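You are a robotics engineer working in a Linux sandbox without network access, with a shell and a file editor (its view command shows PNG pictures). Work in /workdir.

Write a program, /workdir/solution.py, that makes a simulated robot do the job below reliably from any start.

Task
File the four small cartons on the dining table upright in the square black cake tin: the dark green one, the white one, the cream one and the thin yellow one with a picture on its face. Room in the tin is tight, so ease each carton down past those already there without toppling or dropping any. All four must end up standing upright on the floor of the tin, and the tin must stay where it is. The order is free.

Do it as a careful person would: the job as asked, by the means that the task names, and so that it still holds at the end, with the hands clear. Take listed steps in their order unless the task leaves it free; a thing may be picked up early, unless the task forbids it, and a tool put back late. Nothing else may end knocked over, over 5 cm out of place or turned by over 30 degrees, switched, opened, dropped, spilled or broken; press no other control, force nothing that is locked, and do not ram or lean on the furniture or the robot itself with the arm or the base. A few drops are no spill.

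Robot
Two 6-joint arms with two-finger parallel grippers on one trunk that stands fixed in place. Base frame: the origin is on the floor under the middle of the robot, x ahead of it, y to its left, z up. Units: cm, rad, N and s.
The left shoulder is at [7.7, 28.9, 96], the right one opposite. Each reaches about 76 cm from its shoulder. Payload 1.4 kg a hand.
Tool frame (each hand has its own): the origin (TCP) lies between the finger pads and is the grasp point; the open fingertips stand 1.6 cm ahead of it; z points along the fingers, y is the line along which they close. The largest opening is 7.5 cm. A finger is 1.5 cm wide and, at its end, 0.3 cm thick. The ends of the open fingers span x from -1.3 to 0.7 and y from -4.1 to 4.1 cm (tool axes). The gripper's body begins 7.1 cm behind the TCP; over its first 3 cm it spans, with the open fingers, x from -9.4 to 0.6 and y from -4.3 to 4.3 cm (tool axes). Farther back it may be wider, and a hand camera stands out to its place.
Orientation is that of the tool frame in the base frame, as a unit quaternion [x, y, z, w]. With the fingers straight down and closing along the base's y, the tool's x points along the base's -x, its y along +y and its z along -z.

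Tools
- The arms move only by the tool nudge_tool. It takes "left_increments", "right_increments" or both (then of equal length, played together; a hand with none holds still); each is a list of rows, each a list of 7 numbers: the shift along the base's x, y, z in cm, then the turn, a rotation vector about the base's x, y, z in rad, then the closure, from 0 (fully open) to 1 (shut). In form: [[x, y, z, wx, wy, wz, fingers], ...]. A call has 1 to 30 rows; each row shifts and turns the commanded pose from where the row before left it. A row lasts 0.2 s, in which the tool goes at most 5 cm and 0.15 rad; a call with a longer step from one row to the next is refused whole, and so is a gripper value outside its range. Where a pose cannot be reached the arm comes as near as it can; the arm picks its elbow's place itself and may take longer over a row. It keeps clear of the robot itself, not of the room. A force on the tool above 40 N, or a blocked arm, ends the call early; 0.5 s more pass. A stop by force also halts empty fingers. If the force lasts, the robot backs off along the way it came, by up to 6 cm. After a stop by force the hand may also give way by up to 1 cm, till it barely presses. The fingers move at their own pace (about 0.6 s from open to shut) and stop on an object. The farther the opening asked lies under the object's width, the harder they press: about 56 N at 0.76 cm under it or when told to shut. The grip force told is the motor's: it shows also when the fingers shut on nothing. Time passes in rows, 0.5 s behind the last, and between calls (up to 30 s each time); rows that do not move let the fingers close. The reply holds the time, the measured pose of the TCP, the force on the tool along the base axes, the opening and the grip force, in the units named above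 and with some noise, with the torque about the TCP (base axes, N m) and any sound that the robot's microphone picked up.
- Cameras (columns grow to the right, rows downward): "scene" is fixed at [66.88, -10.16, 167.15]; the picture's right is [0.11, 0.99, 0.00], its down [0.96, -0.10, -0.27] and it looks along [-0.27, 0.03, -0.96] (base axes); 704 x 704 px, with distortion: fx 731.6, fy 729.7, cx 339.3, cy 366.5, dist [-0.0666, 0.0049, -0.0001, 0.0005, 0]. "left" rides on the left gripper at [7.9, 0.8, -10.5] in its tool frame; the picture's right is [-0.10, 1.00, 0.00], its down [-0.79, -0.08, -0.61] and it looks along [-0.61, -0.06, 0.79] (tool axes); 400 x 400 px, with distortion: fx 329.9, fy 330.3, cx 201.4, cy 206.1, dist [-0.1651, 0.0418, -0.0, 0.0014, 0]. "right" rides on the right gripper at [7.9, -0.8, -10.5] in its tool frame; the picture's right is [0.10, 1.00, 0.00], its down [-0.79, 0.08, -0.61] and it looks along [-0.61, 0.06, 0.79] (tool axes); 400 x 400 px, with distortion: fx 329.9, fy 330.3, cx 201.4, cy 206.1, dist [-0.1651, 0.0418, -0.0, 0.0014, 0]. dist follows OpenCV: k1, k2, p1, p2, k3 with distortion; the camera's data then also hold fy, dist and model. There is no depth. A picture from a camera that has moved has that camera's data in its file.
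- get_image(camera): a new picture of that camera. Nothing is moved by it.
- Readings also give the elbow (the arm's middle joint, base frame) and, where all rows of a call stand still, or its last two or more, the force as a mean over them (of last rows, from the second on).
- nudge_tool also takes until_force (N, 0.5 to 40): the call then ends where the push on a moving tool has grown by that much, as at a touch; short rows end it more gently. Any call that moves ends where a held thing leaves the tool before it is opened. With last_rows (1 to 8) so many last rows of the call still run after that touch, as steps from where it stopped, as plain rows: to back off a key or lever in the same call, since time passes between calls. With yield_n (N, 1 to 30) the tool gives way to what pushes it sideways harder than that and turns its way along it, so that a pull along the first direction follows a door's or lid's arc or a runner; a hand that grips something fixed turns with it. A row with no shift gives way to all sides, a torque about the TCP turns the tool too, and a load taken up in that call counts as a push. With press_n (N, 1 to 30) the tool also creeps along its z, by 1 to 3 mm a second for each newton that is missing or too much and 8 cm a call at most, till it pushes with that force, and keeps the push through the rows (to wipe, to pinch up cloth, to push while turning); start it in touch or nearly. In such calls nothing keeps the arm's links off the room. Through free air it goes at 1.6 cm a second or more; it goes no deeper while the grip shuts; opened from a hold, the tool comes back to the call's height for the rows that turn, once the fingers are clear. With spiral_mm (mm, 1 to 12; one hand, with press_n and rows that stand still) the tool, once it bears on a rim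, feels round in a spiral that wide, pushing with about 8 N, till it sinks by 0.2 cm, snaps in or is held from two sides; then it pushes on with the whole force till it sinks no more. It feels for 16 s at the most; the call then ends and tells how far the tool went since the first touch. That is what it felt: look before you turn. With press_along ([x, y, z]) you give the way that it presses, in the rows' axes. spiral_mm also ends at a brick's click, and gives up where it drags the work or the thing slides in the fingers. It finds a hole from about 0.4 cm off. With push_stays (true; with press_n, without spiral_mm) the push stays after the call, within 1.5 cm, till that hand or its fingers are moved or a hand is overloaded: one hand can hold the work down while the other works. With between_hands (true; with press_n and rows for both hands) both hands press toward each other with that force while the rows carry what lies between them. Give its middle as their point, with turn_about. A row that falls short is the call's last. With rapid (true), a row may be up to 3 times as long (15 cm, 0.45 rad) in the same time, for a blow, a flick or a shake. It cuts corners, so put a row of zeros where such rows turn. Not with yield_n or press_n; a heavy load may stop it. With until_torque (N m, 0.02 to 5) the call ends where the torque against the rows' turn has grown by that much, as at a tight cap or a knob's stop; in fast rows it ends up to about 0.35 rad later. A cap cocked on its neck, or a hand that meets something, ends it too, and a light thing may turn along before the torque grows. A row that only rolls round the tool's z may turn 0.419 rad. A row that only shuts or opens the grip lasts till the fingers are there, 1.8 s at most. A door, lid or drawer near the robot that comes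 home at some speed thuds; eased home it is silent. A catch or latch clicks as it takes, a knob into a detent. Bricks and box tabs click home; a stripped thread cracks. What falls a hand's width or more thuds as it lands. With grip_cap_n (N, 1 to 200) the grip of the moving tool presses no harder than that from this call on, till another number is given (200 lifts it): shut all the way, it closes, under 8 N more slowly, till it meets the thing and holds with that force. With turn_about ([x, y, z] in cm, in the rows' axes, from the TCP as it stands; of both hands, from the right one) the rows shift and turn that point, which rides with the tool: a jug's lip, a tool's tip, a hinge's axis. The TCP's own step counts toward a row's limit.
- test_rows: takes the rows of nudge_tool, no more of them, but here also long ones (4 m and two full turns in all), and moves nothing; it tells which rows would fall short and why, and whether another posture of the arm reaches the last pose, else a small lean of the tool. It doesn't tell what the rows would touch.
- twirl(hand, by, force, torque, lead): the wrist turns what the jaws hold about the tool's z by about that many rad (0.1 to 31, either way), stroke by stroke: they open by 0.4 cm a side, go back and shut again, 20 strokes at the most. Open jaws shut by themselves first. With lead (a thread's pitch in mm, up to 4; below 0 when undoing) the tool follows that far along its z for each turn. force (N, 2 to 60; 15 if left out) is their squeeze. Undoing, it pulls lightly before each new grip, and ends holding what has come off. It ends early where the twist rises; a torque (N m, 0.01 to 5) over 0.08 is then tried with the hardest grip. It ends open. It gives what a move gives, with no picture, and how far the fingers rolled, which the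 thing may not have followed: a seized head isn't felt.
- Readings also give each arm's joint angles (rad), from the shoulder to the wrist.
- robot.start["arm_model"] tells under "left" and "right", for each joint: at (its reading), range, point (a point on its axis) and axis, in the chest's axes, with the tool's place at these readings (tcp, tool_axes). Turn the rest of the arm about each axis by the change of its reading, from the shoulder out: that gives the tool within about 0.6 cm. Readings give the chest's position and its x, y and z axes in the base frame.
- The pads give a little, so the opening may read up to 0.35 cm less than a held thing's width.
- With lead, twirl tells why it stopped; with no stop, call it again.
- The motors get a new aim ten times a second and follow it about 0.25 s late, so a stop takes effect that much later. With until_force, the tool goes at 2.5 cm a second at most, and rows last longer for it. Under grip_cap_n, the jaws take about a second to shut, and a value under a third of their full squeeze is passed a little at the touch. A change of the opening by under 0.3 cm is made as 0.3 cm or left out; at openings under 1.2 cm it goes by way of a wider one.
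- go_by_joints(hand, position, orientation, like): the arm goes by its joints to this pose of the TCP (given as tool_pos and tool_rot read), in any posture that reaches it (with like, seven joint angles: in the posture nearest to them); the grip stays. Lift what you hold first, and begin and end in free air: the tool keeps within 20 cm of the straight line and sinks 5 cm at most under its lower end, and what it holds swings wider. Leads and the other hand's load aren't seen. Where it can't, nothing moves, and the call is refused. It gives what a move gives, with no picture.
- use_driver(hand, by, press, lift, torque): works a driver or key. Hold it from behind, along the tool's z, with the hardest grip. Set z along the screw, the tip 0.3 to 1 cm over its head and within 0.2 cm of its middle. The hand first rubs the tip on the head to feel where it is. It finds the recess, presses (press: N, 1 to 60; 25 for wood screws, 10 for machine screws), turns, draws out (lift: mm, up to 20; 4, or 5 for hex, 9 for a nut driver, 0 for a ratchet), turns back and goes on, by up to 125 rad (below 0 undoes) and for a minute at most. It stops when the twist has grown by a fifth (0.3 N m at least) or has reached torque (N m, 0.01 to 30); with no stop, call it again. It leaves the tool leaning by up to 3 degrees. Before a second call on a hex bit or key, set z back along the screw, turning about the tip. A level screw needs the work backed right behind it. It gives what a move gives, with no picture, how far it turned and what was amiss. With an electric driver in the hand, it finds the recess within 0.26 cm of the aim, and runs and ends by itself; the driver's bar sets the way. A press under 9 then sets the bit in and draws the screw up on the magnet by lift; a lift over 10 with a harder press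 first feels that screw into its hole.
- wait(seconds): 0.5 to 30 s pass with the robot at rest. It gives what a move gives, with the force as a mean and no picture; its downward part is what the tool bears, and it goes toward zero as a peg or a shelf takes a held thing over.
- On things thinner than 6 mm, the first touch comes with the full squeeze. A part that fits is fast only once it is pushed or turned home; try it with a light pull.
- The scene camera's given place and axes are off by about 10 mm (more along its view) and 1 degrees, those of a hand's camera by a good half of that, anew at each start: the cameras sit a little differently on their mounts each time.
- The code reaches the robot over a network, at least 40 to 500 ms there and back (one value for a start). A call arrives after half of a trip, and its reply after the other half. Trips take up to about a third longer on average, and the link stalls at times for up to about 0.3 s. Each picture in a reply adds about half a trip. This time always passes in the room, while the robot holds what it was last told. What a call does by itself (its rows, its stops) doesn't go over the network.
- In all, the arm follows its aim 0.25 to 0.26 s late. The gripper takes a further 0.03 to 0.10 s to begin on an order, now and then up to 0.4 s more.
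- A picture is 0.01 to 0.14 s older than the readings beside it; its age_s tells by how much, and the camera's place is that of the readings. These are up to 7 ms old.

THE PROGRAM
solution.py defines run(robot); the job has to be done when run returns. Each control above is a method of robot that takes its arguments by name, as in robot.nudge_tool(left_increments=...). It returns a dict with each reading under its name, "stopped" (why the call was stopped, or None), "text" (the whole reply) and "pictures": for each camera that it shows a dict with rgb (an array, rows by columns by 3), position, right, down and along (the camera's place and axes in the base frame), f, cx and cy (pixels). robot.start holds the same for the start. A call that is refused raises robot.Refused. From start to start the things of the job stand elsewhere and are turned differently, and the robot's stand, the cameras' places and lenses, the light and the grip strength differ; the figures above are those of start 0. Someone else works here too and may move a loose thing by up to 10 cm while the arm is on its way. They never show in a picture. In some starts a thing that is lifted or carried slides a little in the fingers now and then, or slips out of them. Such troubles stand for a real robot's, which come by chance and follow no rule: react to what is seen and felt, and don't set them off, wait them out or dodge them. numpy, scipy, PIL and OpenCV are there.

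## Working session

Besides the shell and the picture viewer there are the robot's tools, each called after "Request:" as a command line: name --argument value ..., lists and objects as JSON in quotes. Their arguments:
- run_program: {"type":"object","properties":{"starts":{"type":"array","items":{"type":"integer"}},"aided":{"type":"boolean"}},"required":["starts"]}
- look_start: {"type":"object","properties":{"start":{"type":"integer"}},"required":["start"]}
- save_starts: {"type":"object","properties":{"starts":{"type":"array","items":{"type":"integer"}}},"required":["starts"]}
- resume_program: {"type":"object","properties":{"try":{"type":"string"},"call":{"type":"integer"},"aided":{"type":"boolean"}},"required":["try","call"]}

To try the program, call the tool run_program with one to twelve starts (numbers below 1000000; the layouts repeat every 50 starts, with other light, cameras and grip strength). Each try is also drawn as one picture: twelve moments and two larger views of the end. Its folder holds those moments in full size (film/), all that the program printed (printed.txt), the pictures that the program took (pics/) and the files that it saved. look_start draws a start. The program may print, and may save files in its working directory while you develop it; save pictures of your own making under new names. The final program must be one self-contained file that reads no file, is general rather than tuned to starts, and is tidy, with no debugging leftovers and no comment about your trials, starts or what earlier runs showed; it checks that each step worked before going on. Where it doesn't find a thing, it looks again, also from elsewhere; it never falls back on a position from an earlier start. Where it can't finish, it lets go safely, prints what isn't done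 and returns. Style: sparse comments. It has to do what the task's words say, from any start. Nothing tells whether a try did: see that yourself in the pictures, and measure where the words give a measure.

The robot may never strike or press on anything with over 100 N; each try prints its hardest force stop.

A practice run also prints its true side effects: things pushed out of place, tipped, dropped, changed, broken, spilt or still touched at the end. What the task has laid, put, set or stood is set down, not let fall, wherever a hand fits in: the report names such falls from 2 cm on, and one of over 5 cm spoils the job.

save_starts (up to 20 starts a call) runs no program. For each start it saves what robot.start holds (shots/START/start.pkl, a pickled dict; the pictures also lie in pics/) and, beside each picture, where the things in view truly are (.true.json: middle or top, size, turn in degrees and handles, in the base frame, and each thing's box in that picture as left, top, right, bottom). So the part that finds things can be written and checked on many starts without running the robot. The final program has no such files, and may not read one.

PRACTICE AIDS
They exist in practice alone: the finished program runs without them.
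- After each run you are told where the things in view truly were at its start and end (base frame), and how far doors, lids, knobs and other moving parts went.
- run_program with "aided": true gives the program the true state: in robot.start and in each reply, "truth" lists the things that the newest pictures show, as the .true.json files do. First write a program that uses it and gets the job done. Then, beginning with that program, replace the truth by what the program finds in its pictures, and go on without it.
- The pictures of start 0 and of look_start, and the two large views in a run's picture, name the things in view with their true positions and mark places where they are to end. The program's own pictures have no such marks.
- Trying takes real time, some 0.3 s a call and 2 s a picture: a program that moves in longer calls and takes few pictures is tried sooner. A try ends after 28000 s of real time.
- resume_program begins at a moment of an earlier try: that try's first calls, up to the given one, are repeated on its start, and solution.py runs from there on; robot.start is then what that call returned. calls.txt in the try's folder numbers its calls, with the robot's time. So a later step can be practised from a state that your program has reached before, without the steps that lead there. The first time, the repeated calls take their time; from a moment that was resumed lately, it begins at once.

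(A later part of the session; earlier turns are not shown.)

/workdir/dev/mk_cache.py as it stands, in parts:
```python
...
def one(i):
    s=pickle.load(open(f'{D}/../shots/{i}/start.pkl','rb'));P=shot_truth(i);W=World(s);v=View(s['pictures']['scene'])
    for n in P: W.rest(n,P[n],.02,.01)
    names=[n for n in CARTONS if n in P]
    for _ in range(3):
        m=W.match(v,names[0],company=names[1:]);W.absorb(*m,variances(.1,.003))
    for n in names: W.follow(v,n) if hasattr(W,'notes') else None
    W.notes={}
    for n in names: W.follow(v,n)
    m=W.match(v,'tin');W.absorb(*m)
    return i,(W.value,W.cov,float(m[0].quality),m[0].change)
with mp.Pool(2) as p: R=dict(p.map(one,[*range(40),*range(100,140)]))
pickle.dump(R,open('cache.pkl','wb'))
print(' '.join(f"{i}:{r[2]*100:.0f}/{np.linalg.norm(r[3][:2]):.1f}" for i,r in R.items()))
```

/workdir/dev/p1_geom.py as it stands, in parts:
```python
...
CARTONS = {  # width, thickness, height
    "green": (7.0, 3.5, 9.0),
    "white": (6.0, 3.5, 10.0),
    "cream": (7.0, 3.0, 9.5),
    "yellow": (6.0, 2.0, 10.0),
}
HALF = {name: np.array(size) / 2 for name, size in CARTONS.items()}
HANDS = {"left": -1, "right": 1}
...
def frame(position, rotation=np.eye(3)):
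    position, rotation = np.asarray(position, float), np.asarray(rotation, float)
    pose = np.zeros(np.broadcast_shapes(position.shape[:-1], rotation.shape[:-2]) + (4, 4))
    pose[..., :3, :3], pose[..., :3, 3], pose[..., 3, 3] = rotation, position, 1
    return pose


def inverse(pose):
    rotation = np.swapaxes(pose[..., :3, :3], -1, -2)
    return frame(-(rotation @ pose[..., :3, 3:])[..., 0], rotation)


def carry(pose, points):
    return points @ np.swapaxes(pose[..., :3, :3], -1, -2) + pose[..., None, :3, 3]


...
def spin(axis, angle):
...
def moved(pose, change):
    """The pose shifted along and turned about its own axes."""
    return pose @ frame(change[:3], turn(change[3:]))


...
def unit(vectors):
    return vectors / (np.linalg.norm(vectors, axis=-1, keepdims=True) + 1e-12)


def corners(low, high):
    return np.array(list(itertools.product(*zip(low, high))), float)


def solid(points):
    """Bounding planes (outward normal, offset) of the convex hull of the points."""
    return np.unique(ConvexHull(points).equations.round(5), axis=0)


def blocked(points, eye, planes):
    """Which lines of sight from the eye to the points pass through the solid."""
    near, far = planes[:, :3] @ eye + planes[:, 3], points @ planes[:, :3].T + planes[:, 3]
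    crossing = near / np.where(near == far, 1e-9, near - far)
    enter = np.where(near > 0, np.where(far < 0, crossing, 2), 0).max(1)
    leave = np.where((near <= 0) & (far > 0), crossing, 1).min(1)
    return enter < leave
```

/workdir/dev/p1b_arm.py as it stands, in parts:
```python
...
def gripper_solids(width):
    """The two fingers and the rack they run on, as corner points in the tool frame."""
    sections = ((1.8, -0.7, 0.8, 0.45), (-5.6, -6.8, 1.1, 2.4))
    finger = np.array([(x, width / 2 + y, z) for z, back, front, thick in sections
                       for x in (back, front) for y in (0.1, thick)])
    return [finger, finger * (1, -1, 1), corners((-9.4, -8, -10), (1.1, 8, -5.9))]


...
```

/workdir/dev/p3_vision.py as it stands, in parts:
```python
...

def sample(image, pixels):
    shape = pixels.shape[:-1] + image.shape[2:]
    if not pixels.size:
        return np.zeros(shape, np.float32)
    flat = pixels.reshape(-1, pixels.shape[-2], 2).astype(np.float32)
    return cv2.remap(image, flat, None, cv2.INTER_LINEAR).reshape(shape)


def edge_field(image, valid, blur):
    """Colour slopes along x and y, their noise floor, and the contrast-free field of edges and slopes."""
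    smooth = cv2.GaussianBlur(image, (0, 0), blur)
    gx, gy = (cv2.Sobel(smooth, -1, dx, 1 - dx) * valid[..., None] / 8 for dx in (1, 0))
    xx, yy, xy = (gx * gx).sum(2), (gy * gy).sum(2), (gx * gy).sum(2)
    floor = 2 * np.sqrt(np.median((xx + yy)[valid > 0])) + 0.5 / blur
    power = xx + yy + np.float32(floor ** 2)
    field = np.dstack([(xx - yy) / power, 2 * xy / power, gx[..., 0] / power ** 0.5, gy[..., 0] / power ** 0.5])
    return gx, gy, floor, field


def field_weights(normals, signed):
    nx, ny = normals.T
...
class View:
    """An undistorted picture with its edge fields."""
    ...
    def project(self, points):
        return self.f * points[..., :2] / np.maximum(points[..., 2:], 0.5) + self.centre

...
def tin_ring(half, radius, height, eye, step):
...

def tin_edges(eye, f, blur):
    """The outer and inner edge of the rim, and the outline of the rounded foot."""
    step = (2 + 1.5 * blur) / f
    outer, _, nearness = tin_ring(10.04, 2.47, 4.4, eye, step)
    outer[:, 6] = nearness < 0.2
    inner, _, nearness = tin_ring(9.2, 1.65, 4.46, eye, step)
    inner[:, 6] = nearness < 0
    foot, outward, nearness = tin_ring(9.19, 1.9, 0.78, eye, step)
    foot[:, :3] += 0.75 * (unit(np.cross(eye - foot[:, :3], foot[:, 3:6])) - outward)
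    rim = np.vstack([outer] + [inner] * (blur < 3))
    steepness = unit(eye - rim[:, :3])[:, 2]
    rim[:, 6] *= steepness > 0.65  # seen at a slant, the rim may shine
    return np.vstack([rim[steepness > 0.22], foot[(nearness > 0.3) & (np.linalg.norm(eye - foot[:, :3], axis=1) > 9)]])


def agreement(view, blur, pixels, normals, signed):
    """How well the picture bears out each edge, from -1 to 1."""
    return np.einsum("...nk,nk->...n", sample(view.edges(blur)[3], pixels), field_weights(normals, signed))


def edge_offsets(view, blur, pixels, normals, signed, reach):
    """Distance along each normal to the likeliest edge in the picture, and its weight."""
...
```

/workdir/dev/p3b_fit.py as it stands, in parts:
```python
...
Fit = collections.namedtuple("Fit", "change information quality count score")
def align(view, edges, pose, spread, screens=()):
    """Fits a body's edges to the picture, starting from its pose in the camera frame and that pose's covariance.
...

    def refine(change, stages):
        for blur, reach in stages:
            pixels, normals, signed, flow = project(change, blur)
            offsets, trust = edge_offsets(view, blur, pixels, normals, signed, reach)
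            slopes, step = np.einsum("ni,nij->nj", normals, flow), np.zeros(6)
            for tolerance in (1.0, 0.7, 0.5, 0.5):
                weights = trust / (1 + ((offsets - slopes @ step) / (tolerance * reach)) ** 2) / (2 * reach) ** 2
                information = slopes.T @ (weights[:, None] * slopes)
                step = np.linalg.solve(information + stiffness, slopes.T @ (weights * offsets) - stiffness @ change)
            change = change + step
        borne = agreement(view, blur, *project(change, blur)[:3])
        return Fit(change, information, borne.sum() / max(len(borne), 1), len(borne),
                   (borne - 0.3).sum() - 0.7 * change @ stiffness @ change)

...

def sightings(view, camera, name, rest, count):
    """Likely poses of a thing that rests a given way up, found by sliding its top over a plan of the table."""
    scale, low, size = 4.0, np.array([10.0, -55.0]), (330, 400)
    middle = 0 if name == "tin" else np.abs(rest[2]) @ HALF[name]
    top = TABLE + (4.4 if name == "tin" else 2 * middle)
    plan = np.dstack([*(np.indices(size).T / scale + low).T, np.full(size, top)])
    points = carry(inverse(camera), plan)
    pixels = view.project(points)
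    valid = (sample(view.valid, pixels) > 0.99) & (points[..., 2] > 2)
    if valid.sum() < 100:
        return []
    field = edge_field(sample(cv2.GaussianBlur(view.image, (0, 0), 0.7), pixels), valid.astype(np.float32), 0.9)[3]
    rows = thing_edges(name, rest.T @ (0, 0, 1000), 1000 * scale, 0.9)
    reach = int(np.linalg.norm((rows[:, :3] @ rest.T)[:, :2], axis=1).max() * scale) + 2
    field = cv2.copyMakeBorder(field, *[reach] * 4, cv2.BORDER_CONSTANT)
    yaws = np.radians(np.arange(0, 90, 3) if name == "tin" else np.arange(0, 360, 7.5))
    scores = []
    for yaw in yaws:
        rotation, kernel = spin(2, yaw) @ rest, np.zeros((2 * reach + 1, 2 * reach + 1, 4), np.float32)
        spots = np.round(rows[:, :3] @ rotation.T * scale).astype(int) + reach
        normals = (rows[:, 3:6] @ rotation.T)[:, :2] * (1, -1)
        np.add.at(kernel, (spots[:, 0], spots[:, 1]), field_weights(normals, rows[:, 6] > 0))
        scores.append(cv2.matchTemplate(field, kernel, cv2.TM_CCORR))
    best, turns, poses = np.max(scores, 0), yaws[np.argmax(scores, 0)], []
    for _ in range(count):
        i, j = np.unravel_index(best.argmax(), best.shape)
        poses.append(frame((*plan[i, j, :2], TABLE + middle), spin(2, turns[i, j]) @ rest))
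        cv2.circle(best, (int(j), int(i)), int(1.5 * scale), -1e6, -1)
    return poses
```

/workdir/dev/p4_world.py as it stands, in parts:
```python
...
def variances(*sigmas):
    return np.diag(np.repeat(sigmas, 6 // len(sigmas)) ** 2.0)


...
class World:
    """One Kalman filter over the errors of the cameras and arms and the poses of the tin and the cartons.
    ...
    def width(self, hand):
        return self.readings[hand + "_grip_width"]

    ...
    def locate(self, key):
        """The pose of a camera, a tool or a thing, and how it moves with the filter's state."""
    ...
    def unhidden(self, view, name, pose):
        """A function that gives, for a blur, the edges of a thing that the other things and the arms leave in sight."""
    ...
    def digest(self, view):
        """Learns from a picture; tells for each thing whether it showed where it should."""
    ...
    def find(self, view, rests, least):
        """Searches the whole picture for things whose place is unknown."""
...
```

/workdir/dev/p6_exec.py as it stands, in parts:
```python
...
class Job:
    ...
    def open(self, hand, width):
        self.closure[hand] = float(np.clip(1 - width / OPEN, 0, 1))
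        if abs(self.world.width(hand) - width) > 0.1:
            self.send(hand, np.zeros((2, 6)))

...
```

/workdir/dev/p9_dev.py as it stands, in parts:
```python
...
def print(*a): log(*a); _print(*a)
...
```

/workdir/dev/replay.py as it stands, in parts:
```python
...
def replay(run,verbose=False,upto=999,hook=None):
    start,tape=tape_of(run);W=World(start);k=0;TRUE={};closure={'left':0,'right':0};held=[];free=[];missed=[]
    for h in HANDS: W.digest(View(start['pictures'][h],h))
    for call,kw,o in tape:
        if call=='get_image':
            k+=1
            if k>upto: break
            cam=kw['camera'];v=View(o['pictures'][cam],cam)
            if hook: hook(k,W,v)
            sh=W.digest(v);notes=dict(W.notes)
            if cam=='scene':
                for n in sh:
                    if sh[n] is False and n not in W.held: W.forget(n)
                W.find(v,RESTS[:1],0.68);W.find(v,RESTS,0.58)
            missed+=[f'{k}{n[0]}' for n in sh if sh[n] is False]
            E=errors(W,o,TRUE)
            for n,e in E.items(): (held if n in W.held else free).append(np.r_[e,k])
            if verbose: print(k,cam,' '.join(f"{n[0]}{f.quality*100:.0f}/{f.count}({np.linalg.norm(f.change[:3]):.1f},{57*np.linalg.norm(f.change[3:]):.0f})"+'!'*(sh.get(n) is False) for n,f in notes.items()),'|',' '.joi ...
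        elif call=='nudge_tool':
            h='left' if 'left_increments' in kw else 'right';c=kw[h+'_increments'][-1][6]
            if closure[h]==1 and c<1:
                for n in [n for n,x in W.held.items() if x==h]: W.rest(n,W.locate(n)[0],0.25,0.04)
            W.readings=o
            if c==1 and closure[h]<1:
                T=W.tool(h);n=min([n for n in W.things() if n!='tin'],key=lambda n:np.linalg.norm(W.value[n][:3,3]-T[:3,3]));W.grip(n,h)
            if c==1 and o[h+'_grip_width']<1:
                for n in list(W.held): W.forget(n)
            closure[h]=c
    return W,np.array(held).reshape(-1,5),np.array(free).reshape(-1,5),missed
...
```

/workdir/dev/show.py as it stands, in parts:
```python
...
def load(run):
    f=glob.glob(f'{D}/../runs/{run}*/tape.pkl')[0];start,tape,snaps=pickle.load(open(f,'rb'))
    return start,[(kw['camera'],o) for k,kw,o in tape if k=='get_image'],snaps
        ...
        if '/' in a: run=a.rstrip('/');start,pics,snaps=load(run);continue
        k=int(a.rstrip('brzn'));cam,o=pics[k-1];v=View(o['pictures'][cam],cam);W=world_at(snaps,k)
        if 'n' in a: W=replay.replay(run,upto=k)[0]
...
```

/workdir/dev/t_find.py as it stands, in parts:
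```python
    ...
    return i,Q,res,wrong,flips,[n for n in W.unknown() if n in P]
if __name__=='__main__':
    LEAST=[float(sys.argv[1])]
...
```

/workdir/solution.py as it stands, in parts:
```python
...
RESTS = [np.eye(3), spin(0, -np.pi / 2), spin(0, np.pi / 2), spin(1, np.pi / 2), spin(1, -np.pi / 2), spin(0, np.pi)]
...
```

View /workdir/view/a.png

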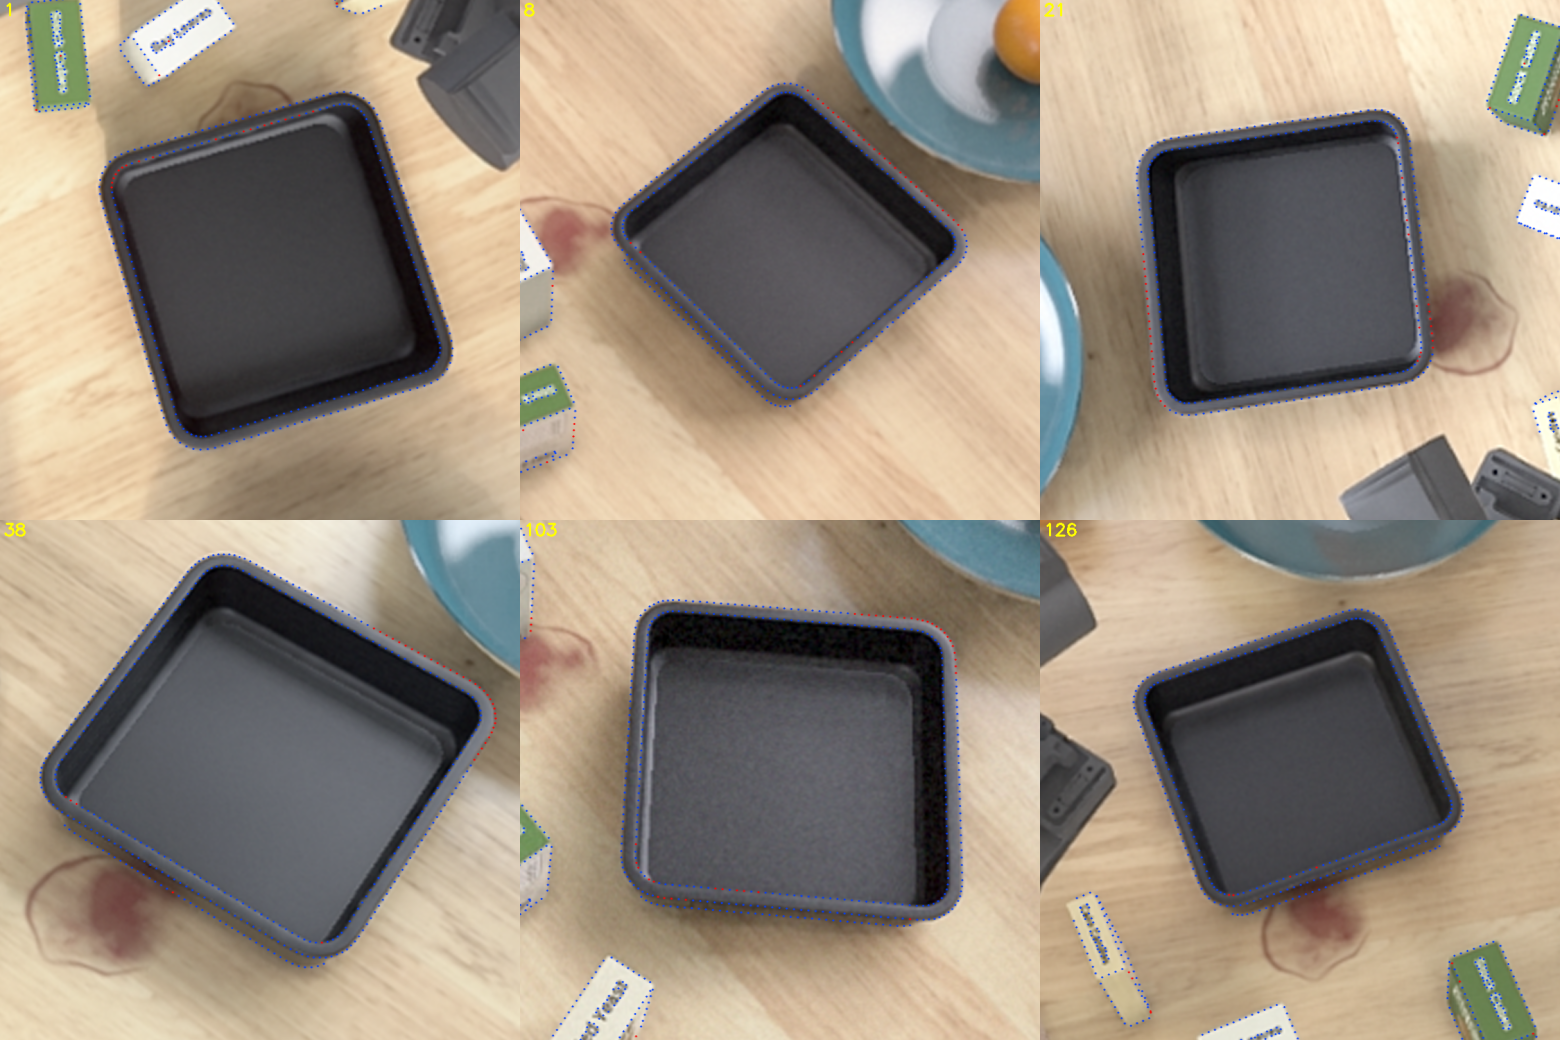

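```bash
cd /workdir/dev; export OMP_NUM_THREADS=1 OPENBLAS_NUM_THREADS=1; cat > prof.py <<'E'
import boot
from show import *
import replay
boot.log=lambda *a:None
R=pickle.load(open('cache.pkl','rb'));rows=[]
r=np.arange(3,15,0.02)
def add(W,v,minpx=0):
    cam=W.locate(v.key)[0]
    for k in range(4):
        T=W.value['tin']@frame((0,0,0),spin(2,k*np.pi/2));eye=(inverse(T)@cam)[:3,3]
        if eye[2]<9: continue
        pts=np.stack(np.broadcast_arrays(r[None],np.linspace(-4,4,15)[:,None],4.5),-1);X=carry(T,pts.reshape(-1,3));C=carry(inverse(cam),X);uv=v.project(C)
        ok=(sample(v.valid,uv.reshape(15,-1,2)).ravel()>.99)&(C[:,2]>2)
        if v.source in HANDS:
            for part in gripper_solids(W.width(v.source)): ok&=~blocked(C,np.zeros(3),solid(carry(inverse(W.value[v.key]),part)))
            for n in CARTONS:
                if n in W.value: ok&=~blocked(X,cam[:3,3],solid(carry(W.locate(n)[0],corners(-HALF[n]-.2,HALF[n]+.2))))
        im=sample(v.image,uv.reshape(15,-1,2))[...,0];ok=ok.reshape(15,-1);good=ok[:,(r>7)&(r<12)].all(1)
        if good.sum()>3: rows.append(((eye[0]-9.6)/(eye[2]-4.5),v.source=='scene',np.median(im[good],0)))
for i in R:
    s=pickle.load(open(f'{D}/../shots/{i}/start.pkl','rb'));W=World(s);W.value,W.cov=R[i][:2];add(W,View(s['pictures']['scene']))
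for run in ['006_start50','007_start51','007_start53','007_start66','007_start73']:
    prev=[]
    def hook(k,W,v):
        if v.source!='scene':
            import copy;X=copy.deepcopy(W);X.digest(v)
            if 'tin' in X.notes and X.notes['tin'].count>100: add(X,v)
    replay.replay(run,hook=hook)
pickle.dump((r,rows),open('prof.pkl','wb'))
E
python3 prof.py; cat > /tmp/c.py <<'E'
import pickle,numpy as np,cv2
r,rows=pickle.load(open('/workdir/dev/prof.pkl','rb'));out=[]
for scene,h in((True,2),(False,5)):
    X=sorted([x for x in rows if x[1]==scene],key=lambda x:x[0]);im=np.array([x[2] for x in X]);n=np.array([x[0] for x in X])
    im=(255*(np.clip(im,0,255)/255)**.55).astype(np.uint8);im=cv2.cvtColor(cv2.resize(im,(1200,640),interpolation=cv2.INTER_NEAREST),cv2.COLOR_GRAY2BGR)
    for k,nn in enumerate(n):
        y=int((k+.5)*640/len(n));col=lambda rad,z:int((rad+(4.5-z)*nn-3)*100)
        if k%(4 if scene else 1)==0:
            cv2.circle(im,(col(10.04,4.4),y),1,(0,0,255),-1);cv2.circle(im,(col(9.2,4.46),y),1,(0,255,0),-1);cv2.circle(im,(col(8.9,.9),y),1,(255,0,0),-1)
        if k%(len(n)//12)==0: cv2.putText(im,f'{nn:.2f}',(2,y+12),0,.5,(0,255,255),1)
    out.append(im)
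cv2.imwrite('/workdir/view/a.png',np.vstack(out))
E
python3 /tmp/c.py
```

```text
(no output)
```

View /workdir/view/a.png

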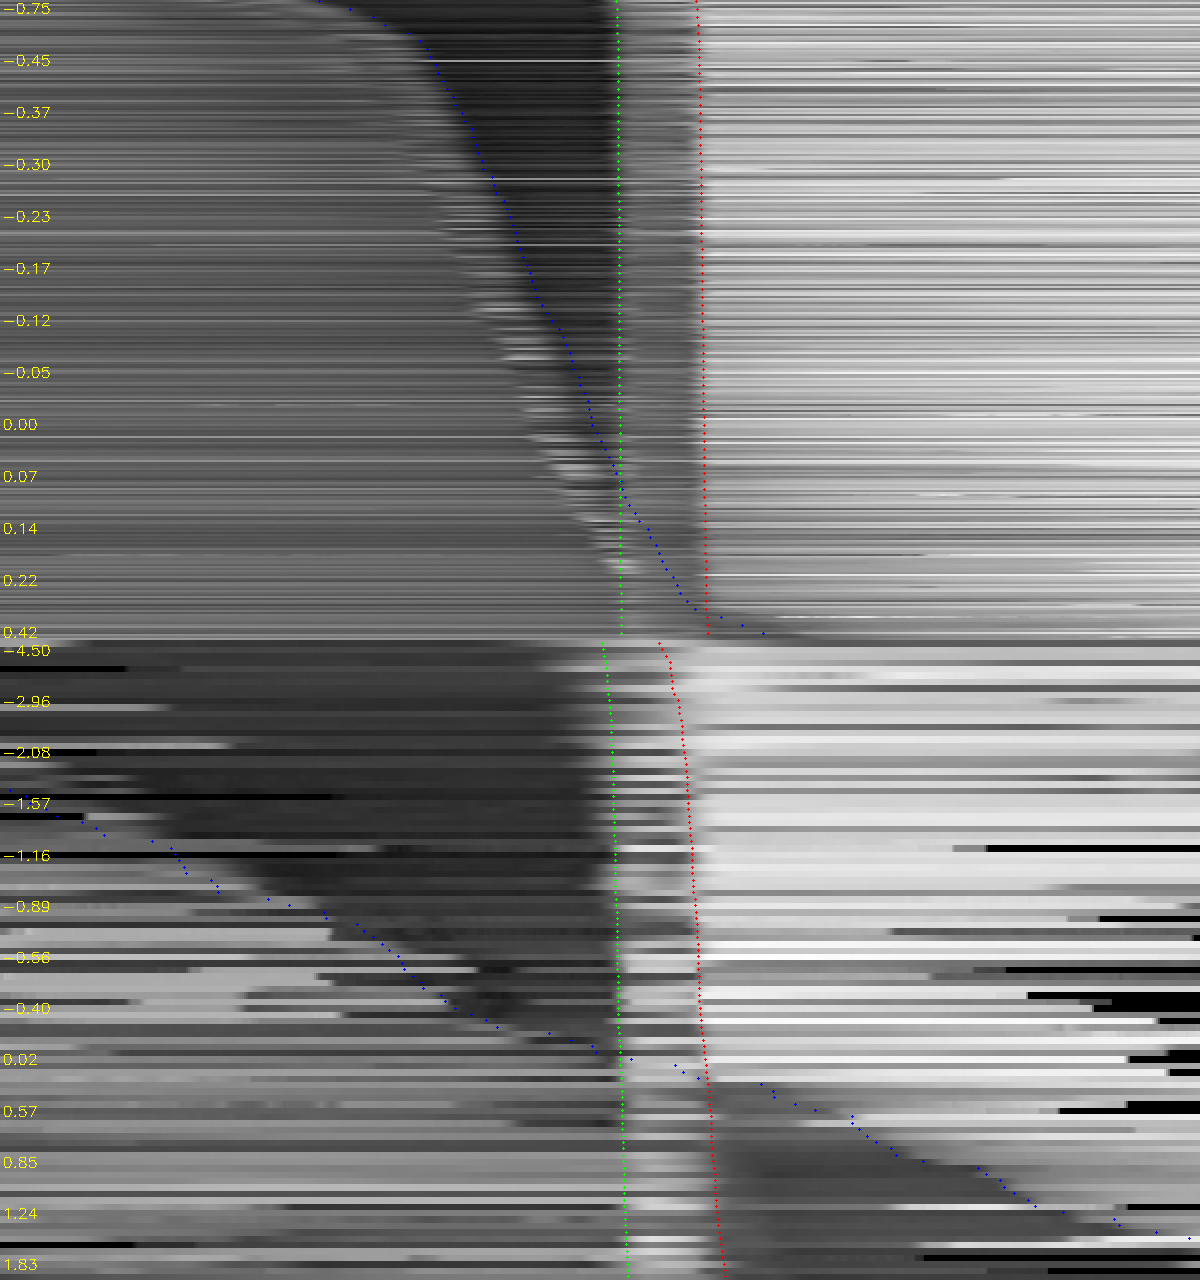

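```bash
cd /workdir/dev; export OMP_NUM_THREADS=1 OPENBLAS_NUM_THREADS=1; python3 - <<'E'
s=open('p3_vision.py').read()
a=s.index("def tin_edges");b=s.index("def agreement")
s=s[:a]+'''def tin_edges(eye, f, blur):
    """The outer and inner edge of the rim, the far edge of the floor and the outline of the rounded foot."""
    step = (2 + 1.5 * blur) / f
    outer, _, nearness = tin_ring(10.04, 2.47, 4.4, eye, step)
    outer[:, 6] = nearness < 0.2
    inner, _, nearness = tin_ring(9.2, 1.65, 4.46, eye, step)
    inner[:, 6] = nearness < 0
    rim = np.vstack([outer, inner[((nearness < 0) | (nearness > 0.5)) & (blur < 3)]])
    steepness = unit(eye - rim[:, :3])[:, 2]
    rim[:, 6] *= steepness > 0.65  # seen at a slant, the rim may shine
    floor, _, nearness = tin_ring(8.76, 1.3, 1.1, eye, step)
    floor = floor[(nearness < -0.1) & (nearness > -0.9) & FLOOR] * (1, 1, 1, -1, -1, -1, 1)
    foot, outward, nearness = tin_ring(9.19, 1.9, 0.78, eye, step)
    foot[:, :3] += 0.75 * (unit(np.cross(eye - foot[:, :3], foot[:, 3:6])) - outward)
    foot = foot[(nearness > 0.3) & (np.linalg.norm(eye - foot[:, :3], axis=1) > 9)]
    return np.vstack([rim[steepness > 0.22], floor, foot])


'''+s[b:]
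s=s.replace('''    power = xx + yy + np.float32(floor ** 2)
    field = np.dstack([(xx - yy) / power, 2 * xy / power, gx[..., 0] / power ** 0.5, gy[..., 0] / power ** 0.5])
''','''    power = xx + yy + np.float32(floor ** 2)
    field = np.dstack([(xx - yy) / power, 2 * xy / power, gx[..., 0] / power ** 0.5, gy[..., 0] / power ** 0.5])
    if RAMP[0] and blur < RAMP[1]:
        ramp = sum((cv2.GaussianBlur(g, (0, 0), RAMP[0] * blur) ** 2).sum(2) for g in (gx, gy))
        field *= np.clip(RAMP[2] * (1 - np.sqrt(ramp / power)), 0, 1)[..., None]
''')
s=s.replace("def sample(","FLOOR, RAMP = True, (0, 0, 0)  # DEV\n\n\ndef sample(")
open('p3_vision.py','w').write(s)
E
cat > t_tin.py <<'E'
import boot
from boot import *
import sys,multiprocessing as mp
boot.log=lambda *a:None
R=pickle.load(open('cache.pkl','rb'))
def one(a):
    i,boot.FLOOR,boot.RAMP=a
    s=pickle.load(open(f'{D}/../shots/{i}/start.pkl','rb'));W=World(s);v=View(s['pictures']['scene']);true=inverse(R[i][0]['scene'])@R[i][0]['tin']
    cam=W.value['scene'];res=[]
    T=cam@true
    for dx,dy in [(0,0),(.8,0),(-.8,0),(0,.8),(0,-.8),(.8,.8),(-.8,.8),(.8,-.8),(-.8,-.8)]:
        p=T@frame((dx,dy,0));f=align(v,W.unhidden(v,'tin',p),inverse(cam)@p,variances(.1,.1,.4,.01,.01,.01));p=inverse(cam)@moved(p,f.change)
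        res.append((np.linalg.norm(v.project(carry(p,np.array([[0,0,4.5]])))-v.project(carry(true,np.array([[0,0,4.5]]))))/8.3,f.quality))
    res=np.array(res);W.unknown=lambda:['tin'];W.find(v,RESTS[:1],.4);p=inverse(W.value['scene'])@W.value['tin']
    e=np.linalg.norm(v.project(carry(p,np.array([[0,0,4.5]])))-v.project(carry(true,np.array([[0,0,4.5]]))))/8.3
    return i,res[0,1],res[0,1]-np.r_[0,res[res[:,0]>.35,1]].max(),e
if __name__=='__main__':
  for opt in eval(sys.argv[1]):
    with mp.Pool(2) as p: X=np.array(p.map(one,[(i,*opt) for i in R]))
    print(opt,'q',np.percentile(X[:,1],[0,10,50]),'margin',np.percentile(X[:,2],[0,5,25,50]),'bad',[(int(x[0]),round(x[3],1)) for x in X.tolist() if x[3]>.3],flush=True)
E
time python3 t_tin.py "[(False,(0,0,0)),(True,(0,0,0)),(True,(2.5,1,4)),(True,(2.5,2,4)),(True,(3.5,2,3))]"
```

```text
(False, (0, 0, 0)) q [0.69 0.73 0.9 ] margin [-0.03  0.05  0.12  0.17] bad [(8, 0.5), (18, 0.5), (103, 0.6), (108, 0.6), (138, 0.6)]
(True, (0, 0, 0)) q [0.67 0.73 0.88] margin [0.02 0.07 0.13 0.18] bad [(4, 0.5)]
(True, (2.5, 1, 4)) q [0.67 0.72 0.87] margin [0.09 0.13 0.19 0.24] bad [(4, 0.5), (103, 0.6)]
(True, (2.5, 2, 4)) q [0.67 0.72 0.87] margin [0.09 0.13 0.2  0.25] bad [(4, 0.5), (103, 0.3)]
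(True, (3.5, 2, 3)) q [0.67 0.72 0.87] margin [0.1  0.13 0.2  0.26] bad [(18, 0.4), (103, 0.6)]
real	4m13.820s
user	8m11.541s
sys	0m8.337s
```

```bash
cd /workdir/dev; export OMP_NUM_THREADS=1 OPENBLAS_NUM_THREADS=1; python3 - <<'E'
s=open('p3b_fit.py').read()
a=s.index("    def refine(");b=s.index("def sightings")
s=s[:a]+'''    def refine(change, coarsest):
        for blur, reach in ((2.5, 2.5), (1.5, 2), (1.5, 1.4), (0.9, 1.1), (0.9, 0.9)):
            if blur > coarsest:
                continue
            pixels, normals, signed, flow = project(change, blur)
            offsets, trust = edge_offsets(view, blur, pixels, normals, signed, reach)
            slopes, step = np.einsum("ni,nij->nj", normals, flow), np.zeros(6)
            for tolerance in (1.0, 0.7, 0.5, 0.5):
                weights = trust / (1 + ((offsets - slopes @ step) / (tolerance * reach)) ** 2) / (2 * reach) ** 2
                information = slopes.T @ (weights[:, None] * slopes)
                step = np.linalg.solve(information + stiffness, slopes.T @ (weights * offsets) - stiffness @ change)
            change = change + step
        borne = agreement(view, blur, *project(change, blur)[:3])
        return Fit(change, information, borne.sum() / max(len(borne), 1), len(borne),
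                   (borne - 0.3).sum() - 0.7 * change @ stiffness @ change)

    def search(centre, blur, window, trials):
        """Refines the three best places that random trial finds within about `window` pixels of the centre."""
        pixels, normals, signed, flow = project(centre, blur)
        flow = flow.reshape(-1, 6)
        metric, guesses, starts = flow.T @ flow / max(len(pixels), 1), centre[None], []
        for kept, count, firmness, radius in ((1, trials, 0.7, window), (60, 12, 2.7, blur), (30, 12, 11, blur / 2.2)):
            steps = rng.normal(size=(kept, count, 6)) * (np.arange(count) > 0)[:, None]
            scatter = np.linalg.cholesky(np.linalg.inv(firmness * stiffness + metric / radius ** 2))
            guesses = (guesses[:kept, None] + steps @ scatter.T).reshape(-1, 6)
            shifted = pixels + ((guesses - centre) @ flow.T).reshape(len(guesses), -1, 2)
            scores = agreement(view, blur, shifted, normals, signed).sum(1)
            scores -= 0.4 * (guesses @ stiffness * guesses).sum(1)
            best = np.arange(count) if kept == 1 else scores.reshape(kept, count).argmax(1) + count * np.arange(kept)
            guesses = guesses[best[np.argsort(-scores[best])]]
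        for guess in guesses:
            if len(starts) < 3 and all((guess - other) @ metric @ (guess - other) > 2 * blur ** 2 for other in starts):
                starts.append(guess)
        return [refine(start, blur) for start in starts]

    rng, flow = np.random.default_rng(0), project(np.zeros(6), 1.5)[3]
    if len(flow) < 12:
        return Fit(np.zeros(6), np.zeros((6, 6)), 0, len(flow), 0)
    doubt = np.sqrt((flow @ spread * flow).sum() / len(flow))
    fits = [refine(np.zeros(6), 1.5)]
    if doubt > 9:
        fits += search(np.zeros(6), 2.5 if doubt < 18 else 4.0, np.inf, 1500 if doubt < 30 else 4000)
    fits += search(max(fits, key=lambda fit: fit.score).change, 1.5, 6, 1000 if doubt > 5 else 200)
    return max(fits, key=lambda fit: fit.score)


'''+s[b:]
open('p3b_fit.py','w').write(s)
s=open('p3_vision.py').read()
s=s.replace("FLOOR, RAMP = True, (0, 0, 0)  # DEV\n\n\n","").replace(" & FLOOR]","]").replace('''    if RAMP[0] and blur < RAMP[1]:
        ramp = sum((cv2.GaussianBlur(g, (0, 0), RAMP[0] * blur) ** 2).sum(2) for g in (gx, gy))
        field *= np.clip(RAMP[2] * (1 - np.sqrt(ramp / power)), 0, 1)[..., None]
''','''    if blur < 2:  # soft shading is no edge
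        shading = sum((cv2.GaussianBlur(slope, (0, 0), 2.5 * blur) ** 2).sum(2) for slope in (gx, gy))
        field *= np.clip(4 - 4 * np.sqrt(shading / power), 0, 1)[..., None]
''')
open('p3_vision.py','w').write(s)
E
time python3 t_tin.py "[(True,(2.5,2,4))]";  time python3 replay.py 007_start{51,53,58,66,73,61} | grep -v -E "found"
```

```text
(True, (2.5, 2, 4)) q [0.67 0.72 0.87] margin [0.09 0.13 0.2  0.25] bad []
007_start51 held xy rms 0.18 max 0.30@11 z 0.14 yaw 1 | free xy rms 0.17 max 0.39@13 z 0.06 yaw 1 missed 
007_start53 held xy rms 0.35 max 0.64@7 z 0.41 yaw 1 | free xy rms 0.11 max 0.17@1 z 0.06 yaw 1 missed 12t 13t 20t
007_start58 held xy rms 0.18 max 0.38@24 z 0.18 yaw 1 | free xy rms 0.14 max 0.41@26 z 0.06 yaw 1 missed 14t 17t 25t 25y 26w
007_start66 held xy rms 0.19 max 0.34@25 z 0.10 yaw 1 | free xy rms 0.12 max 0.22@1 z 0.05 yaw 2 missed 8t 23w
007_start73 held xy rms 0.41 max 0.77@8 z 0.69 yaw 1 | free xy rms 0.15 max 0.36@24 z 0.05 yaw 1 missed 23t
007_start61 held - | free xy rms 0.19 max 0.24@6 z 0.06 yaw 1 missed 11t 14t 26t 32t 33y
   loose white [-0.07 -0.   -0.09 -0.01 -0.05 -0.  ] q 0.78 -> 0.85
   loose yellow [-0.41 -0.01  0.3   0.    0.04  0.  ] q 0.70 -> 0.82
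   loose white [-0.3  -0.02 -0.05  0.   -0.08 -0.  ] q 0.73 -> 0.80
   loose white [-0.23 -0.02  0.26 -0.01  0.1  -0.01] q 0.82 -> 0.94
   loose yellow [-0.63  0.09  0.29  0.    0.    0.01] q 0.76 -> 0.86
   loose white [ 0.48 -0.09 -0.    0.   -0.   -0.  ] q 0.44 -> 0.83
real	0m54.884s
user	1m45.656s
sys	0m1.766s

real	0m48.560s
user	1m24.562s
sys	0m0.842s
```

```bash
cd /workdir/dev; export OMP_NUM_THREADS=1 OPENBLAS_NUM_THREADS=1; python3 replay.py 007_start53 | grep -v found | cut -c1-200 | head -24; python3 show.py 007_start53 6n 7n 12n 13n 007_start58/ 25n 26n | grep -v -E "found|loose"
```

```text
007_start53 held xy rms 0.35 max 0.64@7 z 0.41 yaw 1 | free xy rms 0.11 max 0.17@1 z 0.06 yaw 1 missed 12t 13t 20t
1 scene  | 
2 left f77/123(0.0,0) a79/945(2.2,5) g87/355(0.2,0) w85/139(0.1,1) t73/302(0.1,0) c55/36(0.0,0) y88/79(0.0,0) | 
3 left f84/123(0.0,0) a80/1152(0.2,1) g86/323(0.0,0) y86/281(0.1,1) w93/179(0.0,0) t61/243(0.1,0) c79/126(0.0,0) | 
4 left f59/125(0.0,0) a79/524(0.4,0) g84/250(0.1,0) y80/124(0.0,0) c79/63(0.0,0) t67/79(0.0,0) | 
5 left f60/124(0.0,0) a83/370(0.1,0) y79/168(0.1,0) g86/180(0.1,0) | 
   loose yellow [-0.63  0.09  0.29  0.    0.    0.01] q 0.76 -> 0.86
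6 left y78/232(0.0,0) a81/147(0.4,1) t83/145(0.1,0) | y[ 0.6 -0.   0.4  0.3]
7 left y73/231(0.0,0) a65/15(0.0,0) | y[ 0.6 -0.1  0.4  1. ]
8 left f73/124(0.0,0) a92/218(0.6,2) y95/167(0.1,0) t64/45(0.0,0) | 
9 left f79/124(0.0,0) a84/401(0.3,1) w96/120(0.1,0) t82/219(0.1,0) y83/63(0.2,0) | 
10 left f71/124(0.0,0) a82/268(0.1,0) w85/173(0.0,0) y84/46(0.1,0) t70/50(0.0,0) | 
11 left w72/186(0.1,1) a87/154(0.2,0) y84/85(0.1,0) t91/67(0.0,0) | w[ 0.1 -0.  -0.  -0.7]
12 left w78/184(0.1,1) a63/353(0.3,1) y86/158(0.1,0) t38/181(0.0,0)! | w[0.2 0.  0.  0. ]
13 left f76/124(0.0,0) a70/487(0.2,1) w86/155(0.2,0) y90/144(0.1,0) t47/181(0.0,0)! | 
14 right f84/124(0.0,0) a77/1101(3.2,5) g82/364(0.3,0) w64/132(0.1,1) y59/143(0.1,0) c79/190(0.0,0) t85/230(0.0,0) | 
15 right f86/124(0.0,0) a78/963(0.1,0) g80/231(0.1,0) c74/192(0.0,0) y69/144(0.1,0) t87/307(0.0,0) w65/90(0.0,0) | 
16 right f75/123(0.0,0) a76/500(0.3,0) y78/147(0.1,0) g70/134(0.2,0) w66/73(0.1,0) t87/123(0.0,0) | 
17 right f65/123(0.0,0) a82/298(0.3,0) g89/185(0.2,0) y68/34(0.0,0) c69/52(0.0,0) t94/39(0.0,0) | 
18 right g81/186(0.1,0) a75/204(0.6,0) y82/144(0.2,0) t71/56(0.0,0) | g[ 0.2 -0.   0.2  0. ]
19 right g82/123(0.0,0) a84/155(0.2,0) y85/157(0.1,0) | g[0.1 0.1 0.1 0.2]
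20 right f74/123(0.0,0) a73/453(0.2,1) y85/217(0.1,0) g83/123(0.1,0) t42/110(0.0,0)! | 
21 right f73/123(0.0,0) a80/565(0.3,0) c78/131(0.1,0) y77/106(0.0,0) g73/89(0.1,0) t88/209(0.0,0) w73/35(0.0,0) | 
22 right f63/123(0.0,0) a83/253(0.3,0) c85/179(0.1,0) t94/39(0.0,0) | 
```

View /workdir/view/a.png

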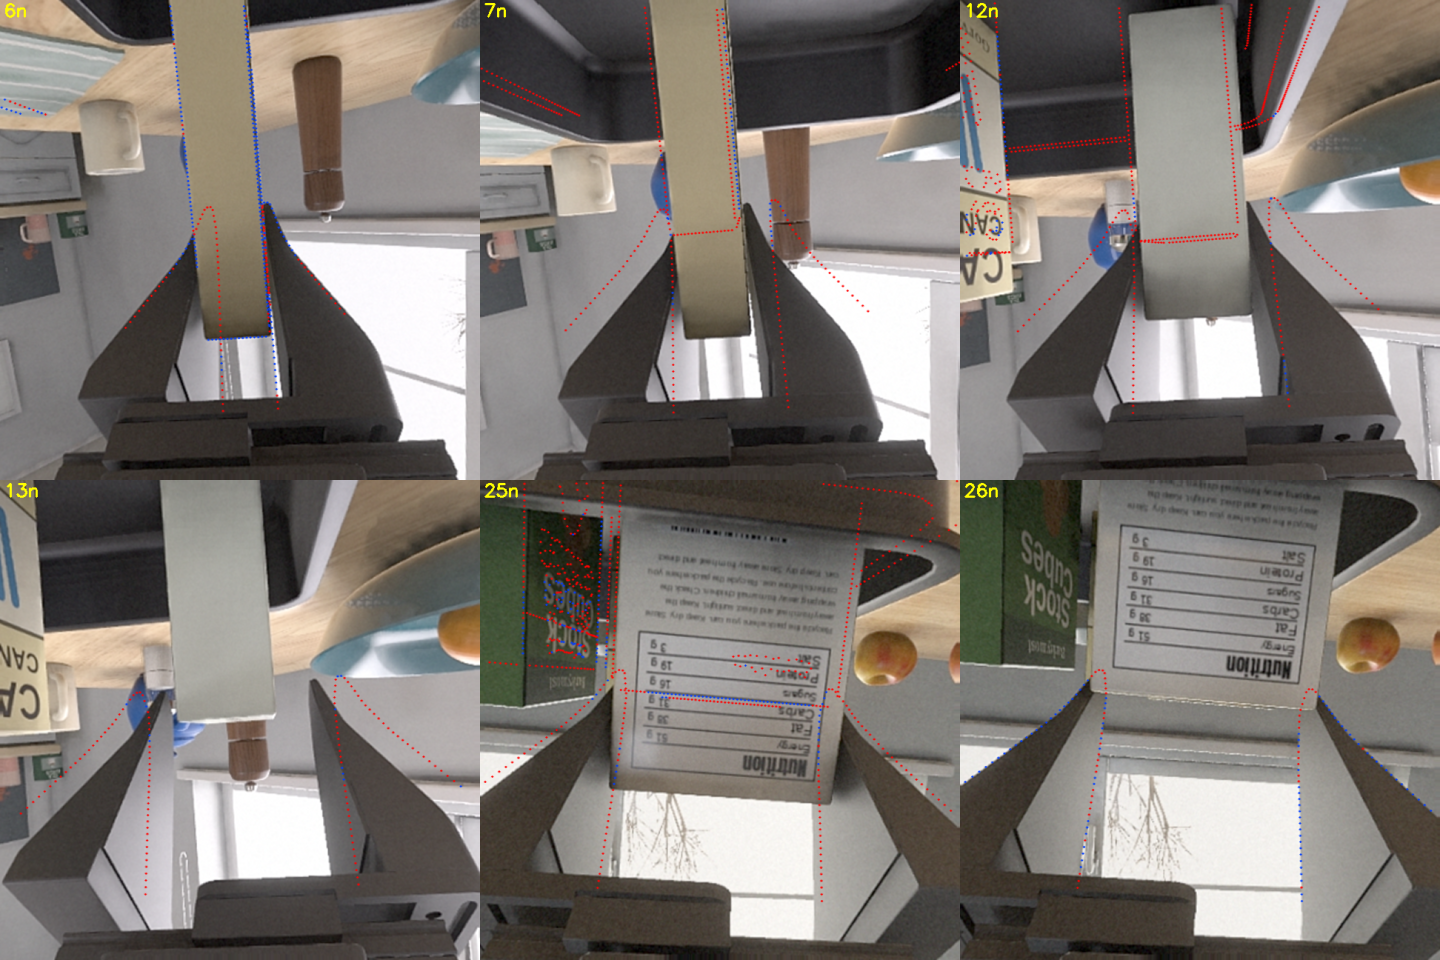

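```bash
cd /workdir/dev; export OMP_NUM_THREADS=1 OPENBLAS_NUM_THREADS=1; python3 - <<'E'
s=open('replay.py').read()
s=s.replace("            if k>upto: break\n","").replace("        elif call=='nudge_tool':","            if k==upto: break\n        elif call=='nudge_tool':")
open('replay.py','w').write(s)
E
python3 show.py 007_start53 7n 12n 20n 007_start58/ 25n | grep -v -E "found|loose"
```

```text
(no output)
```

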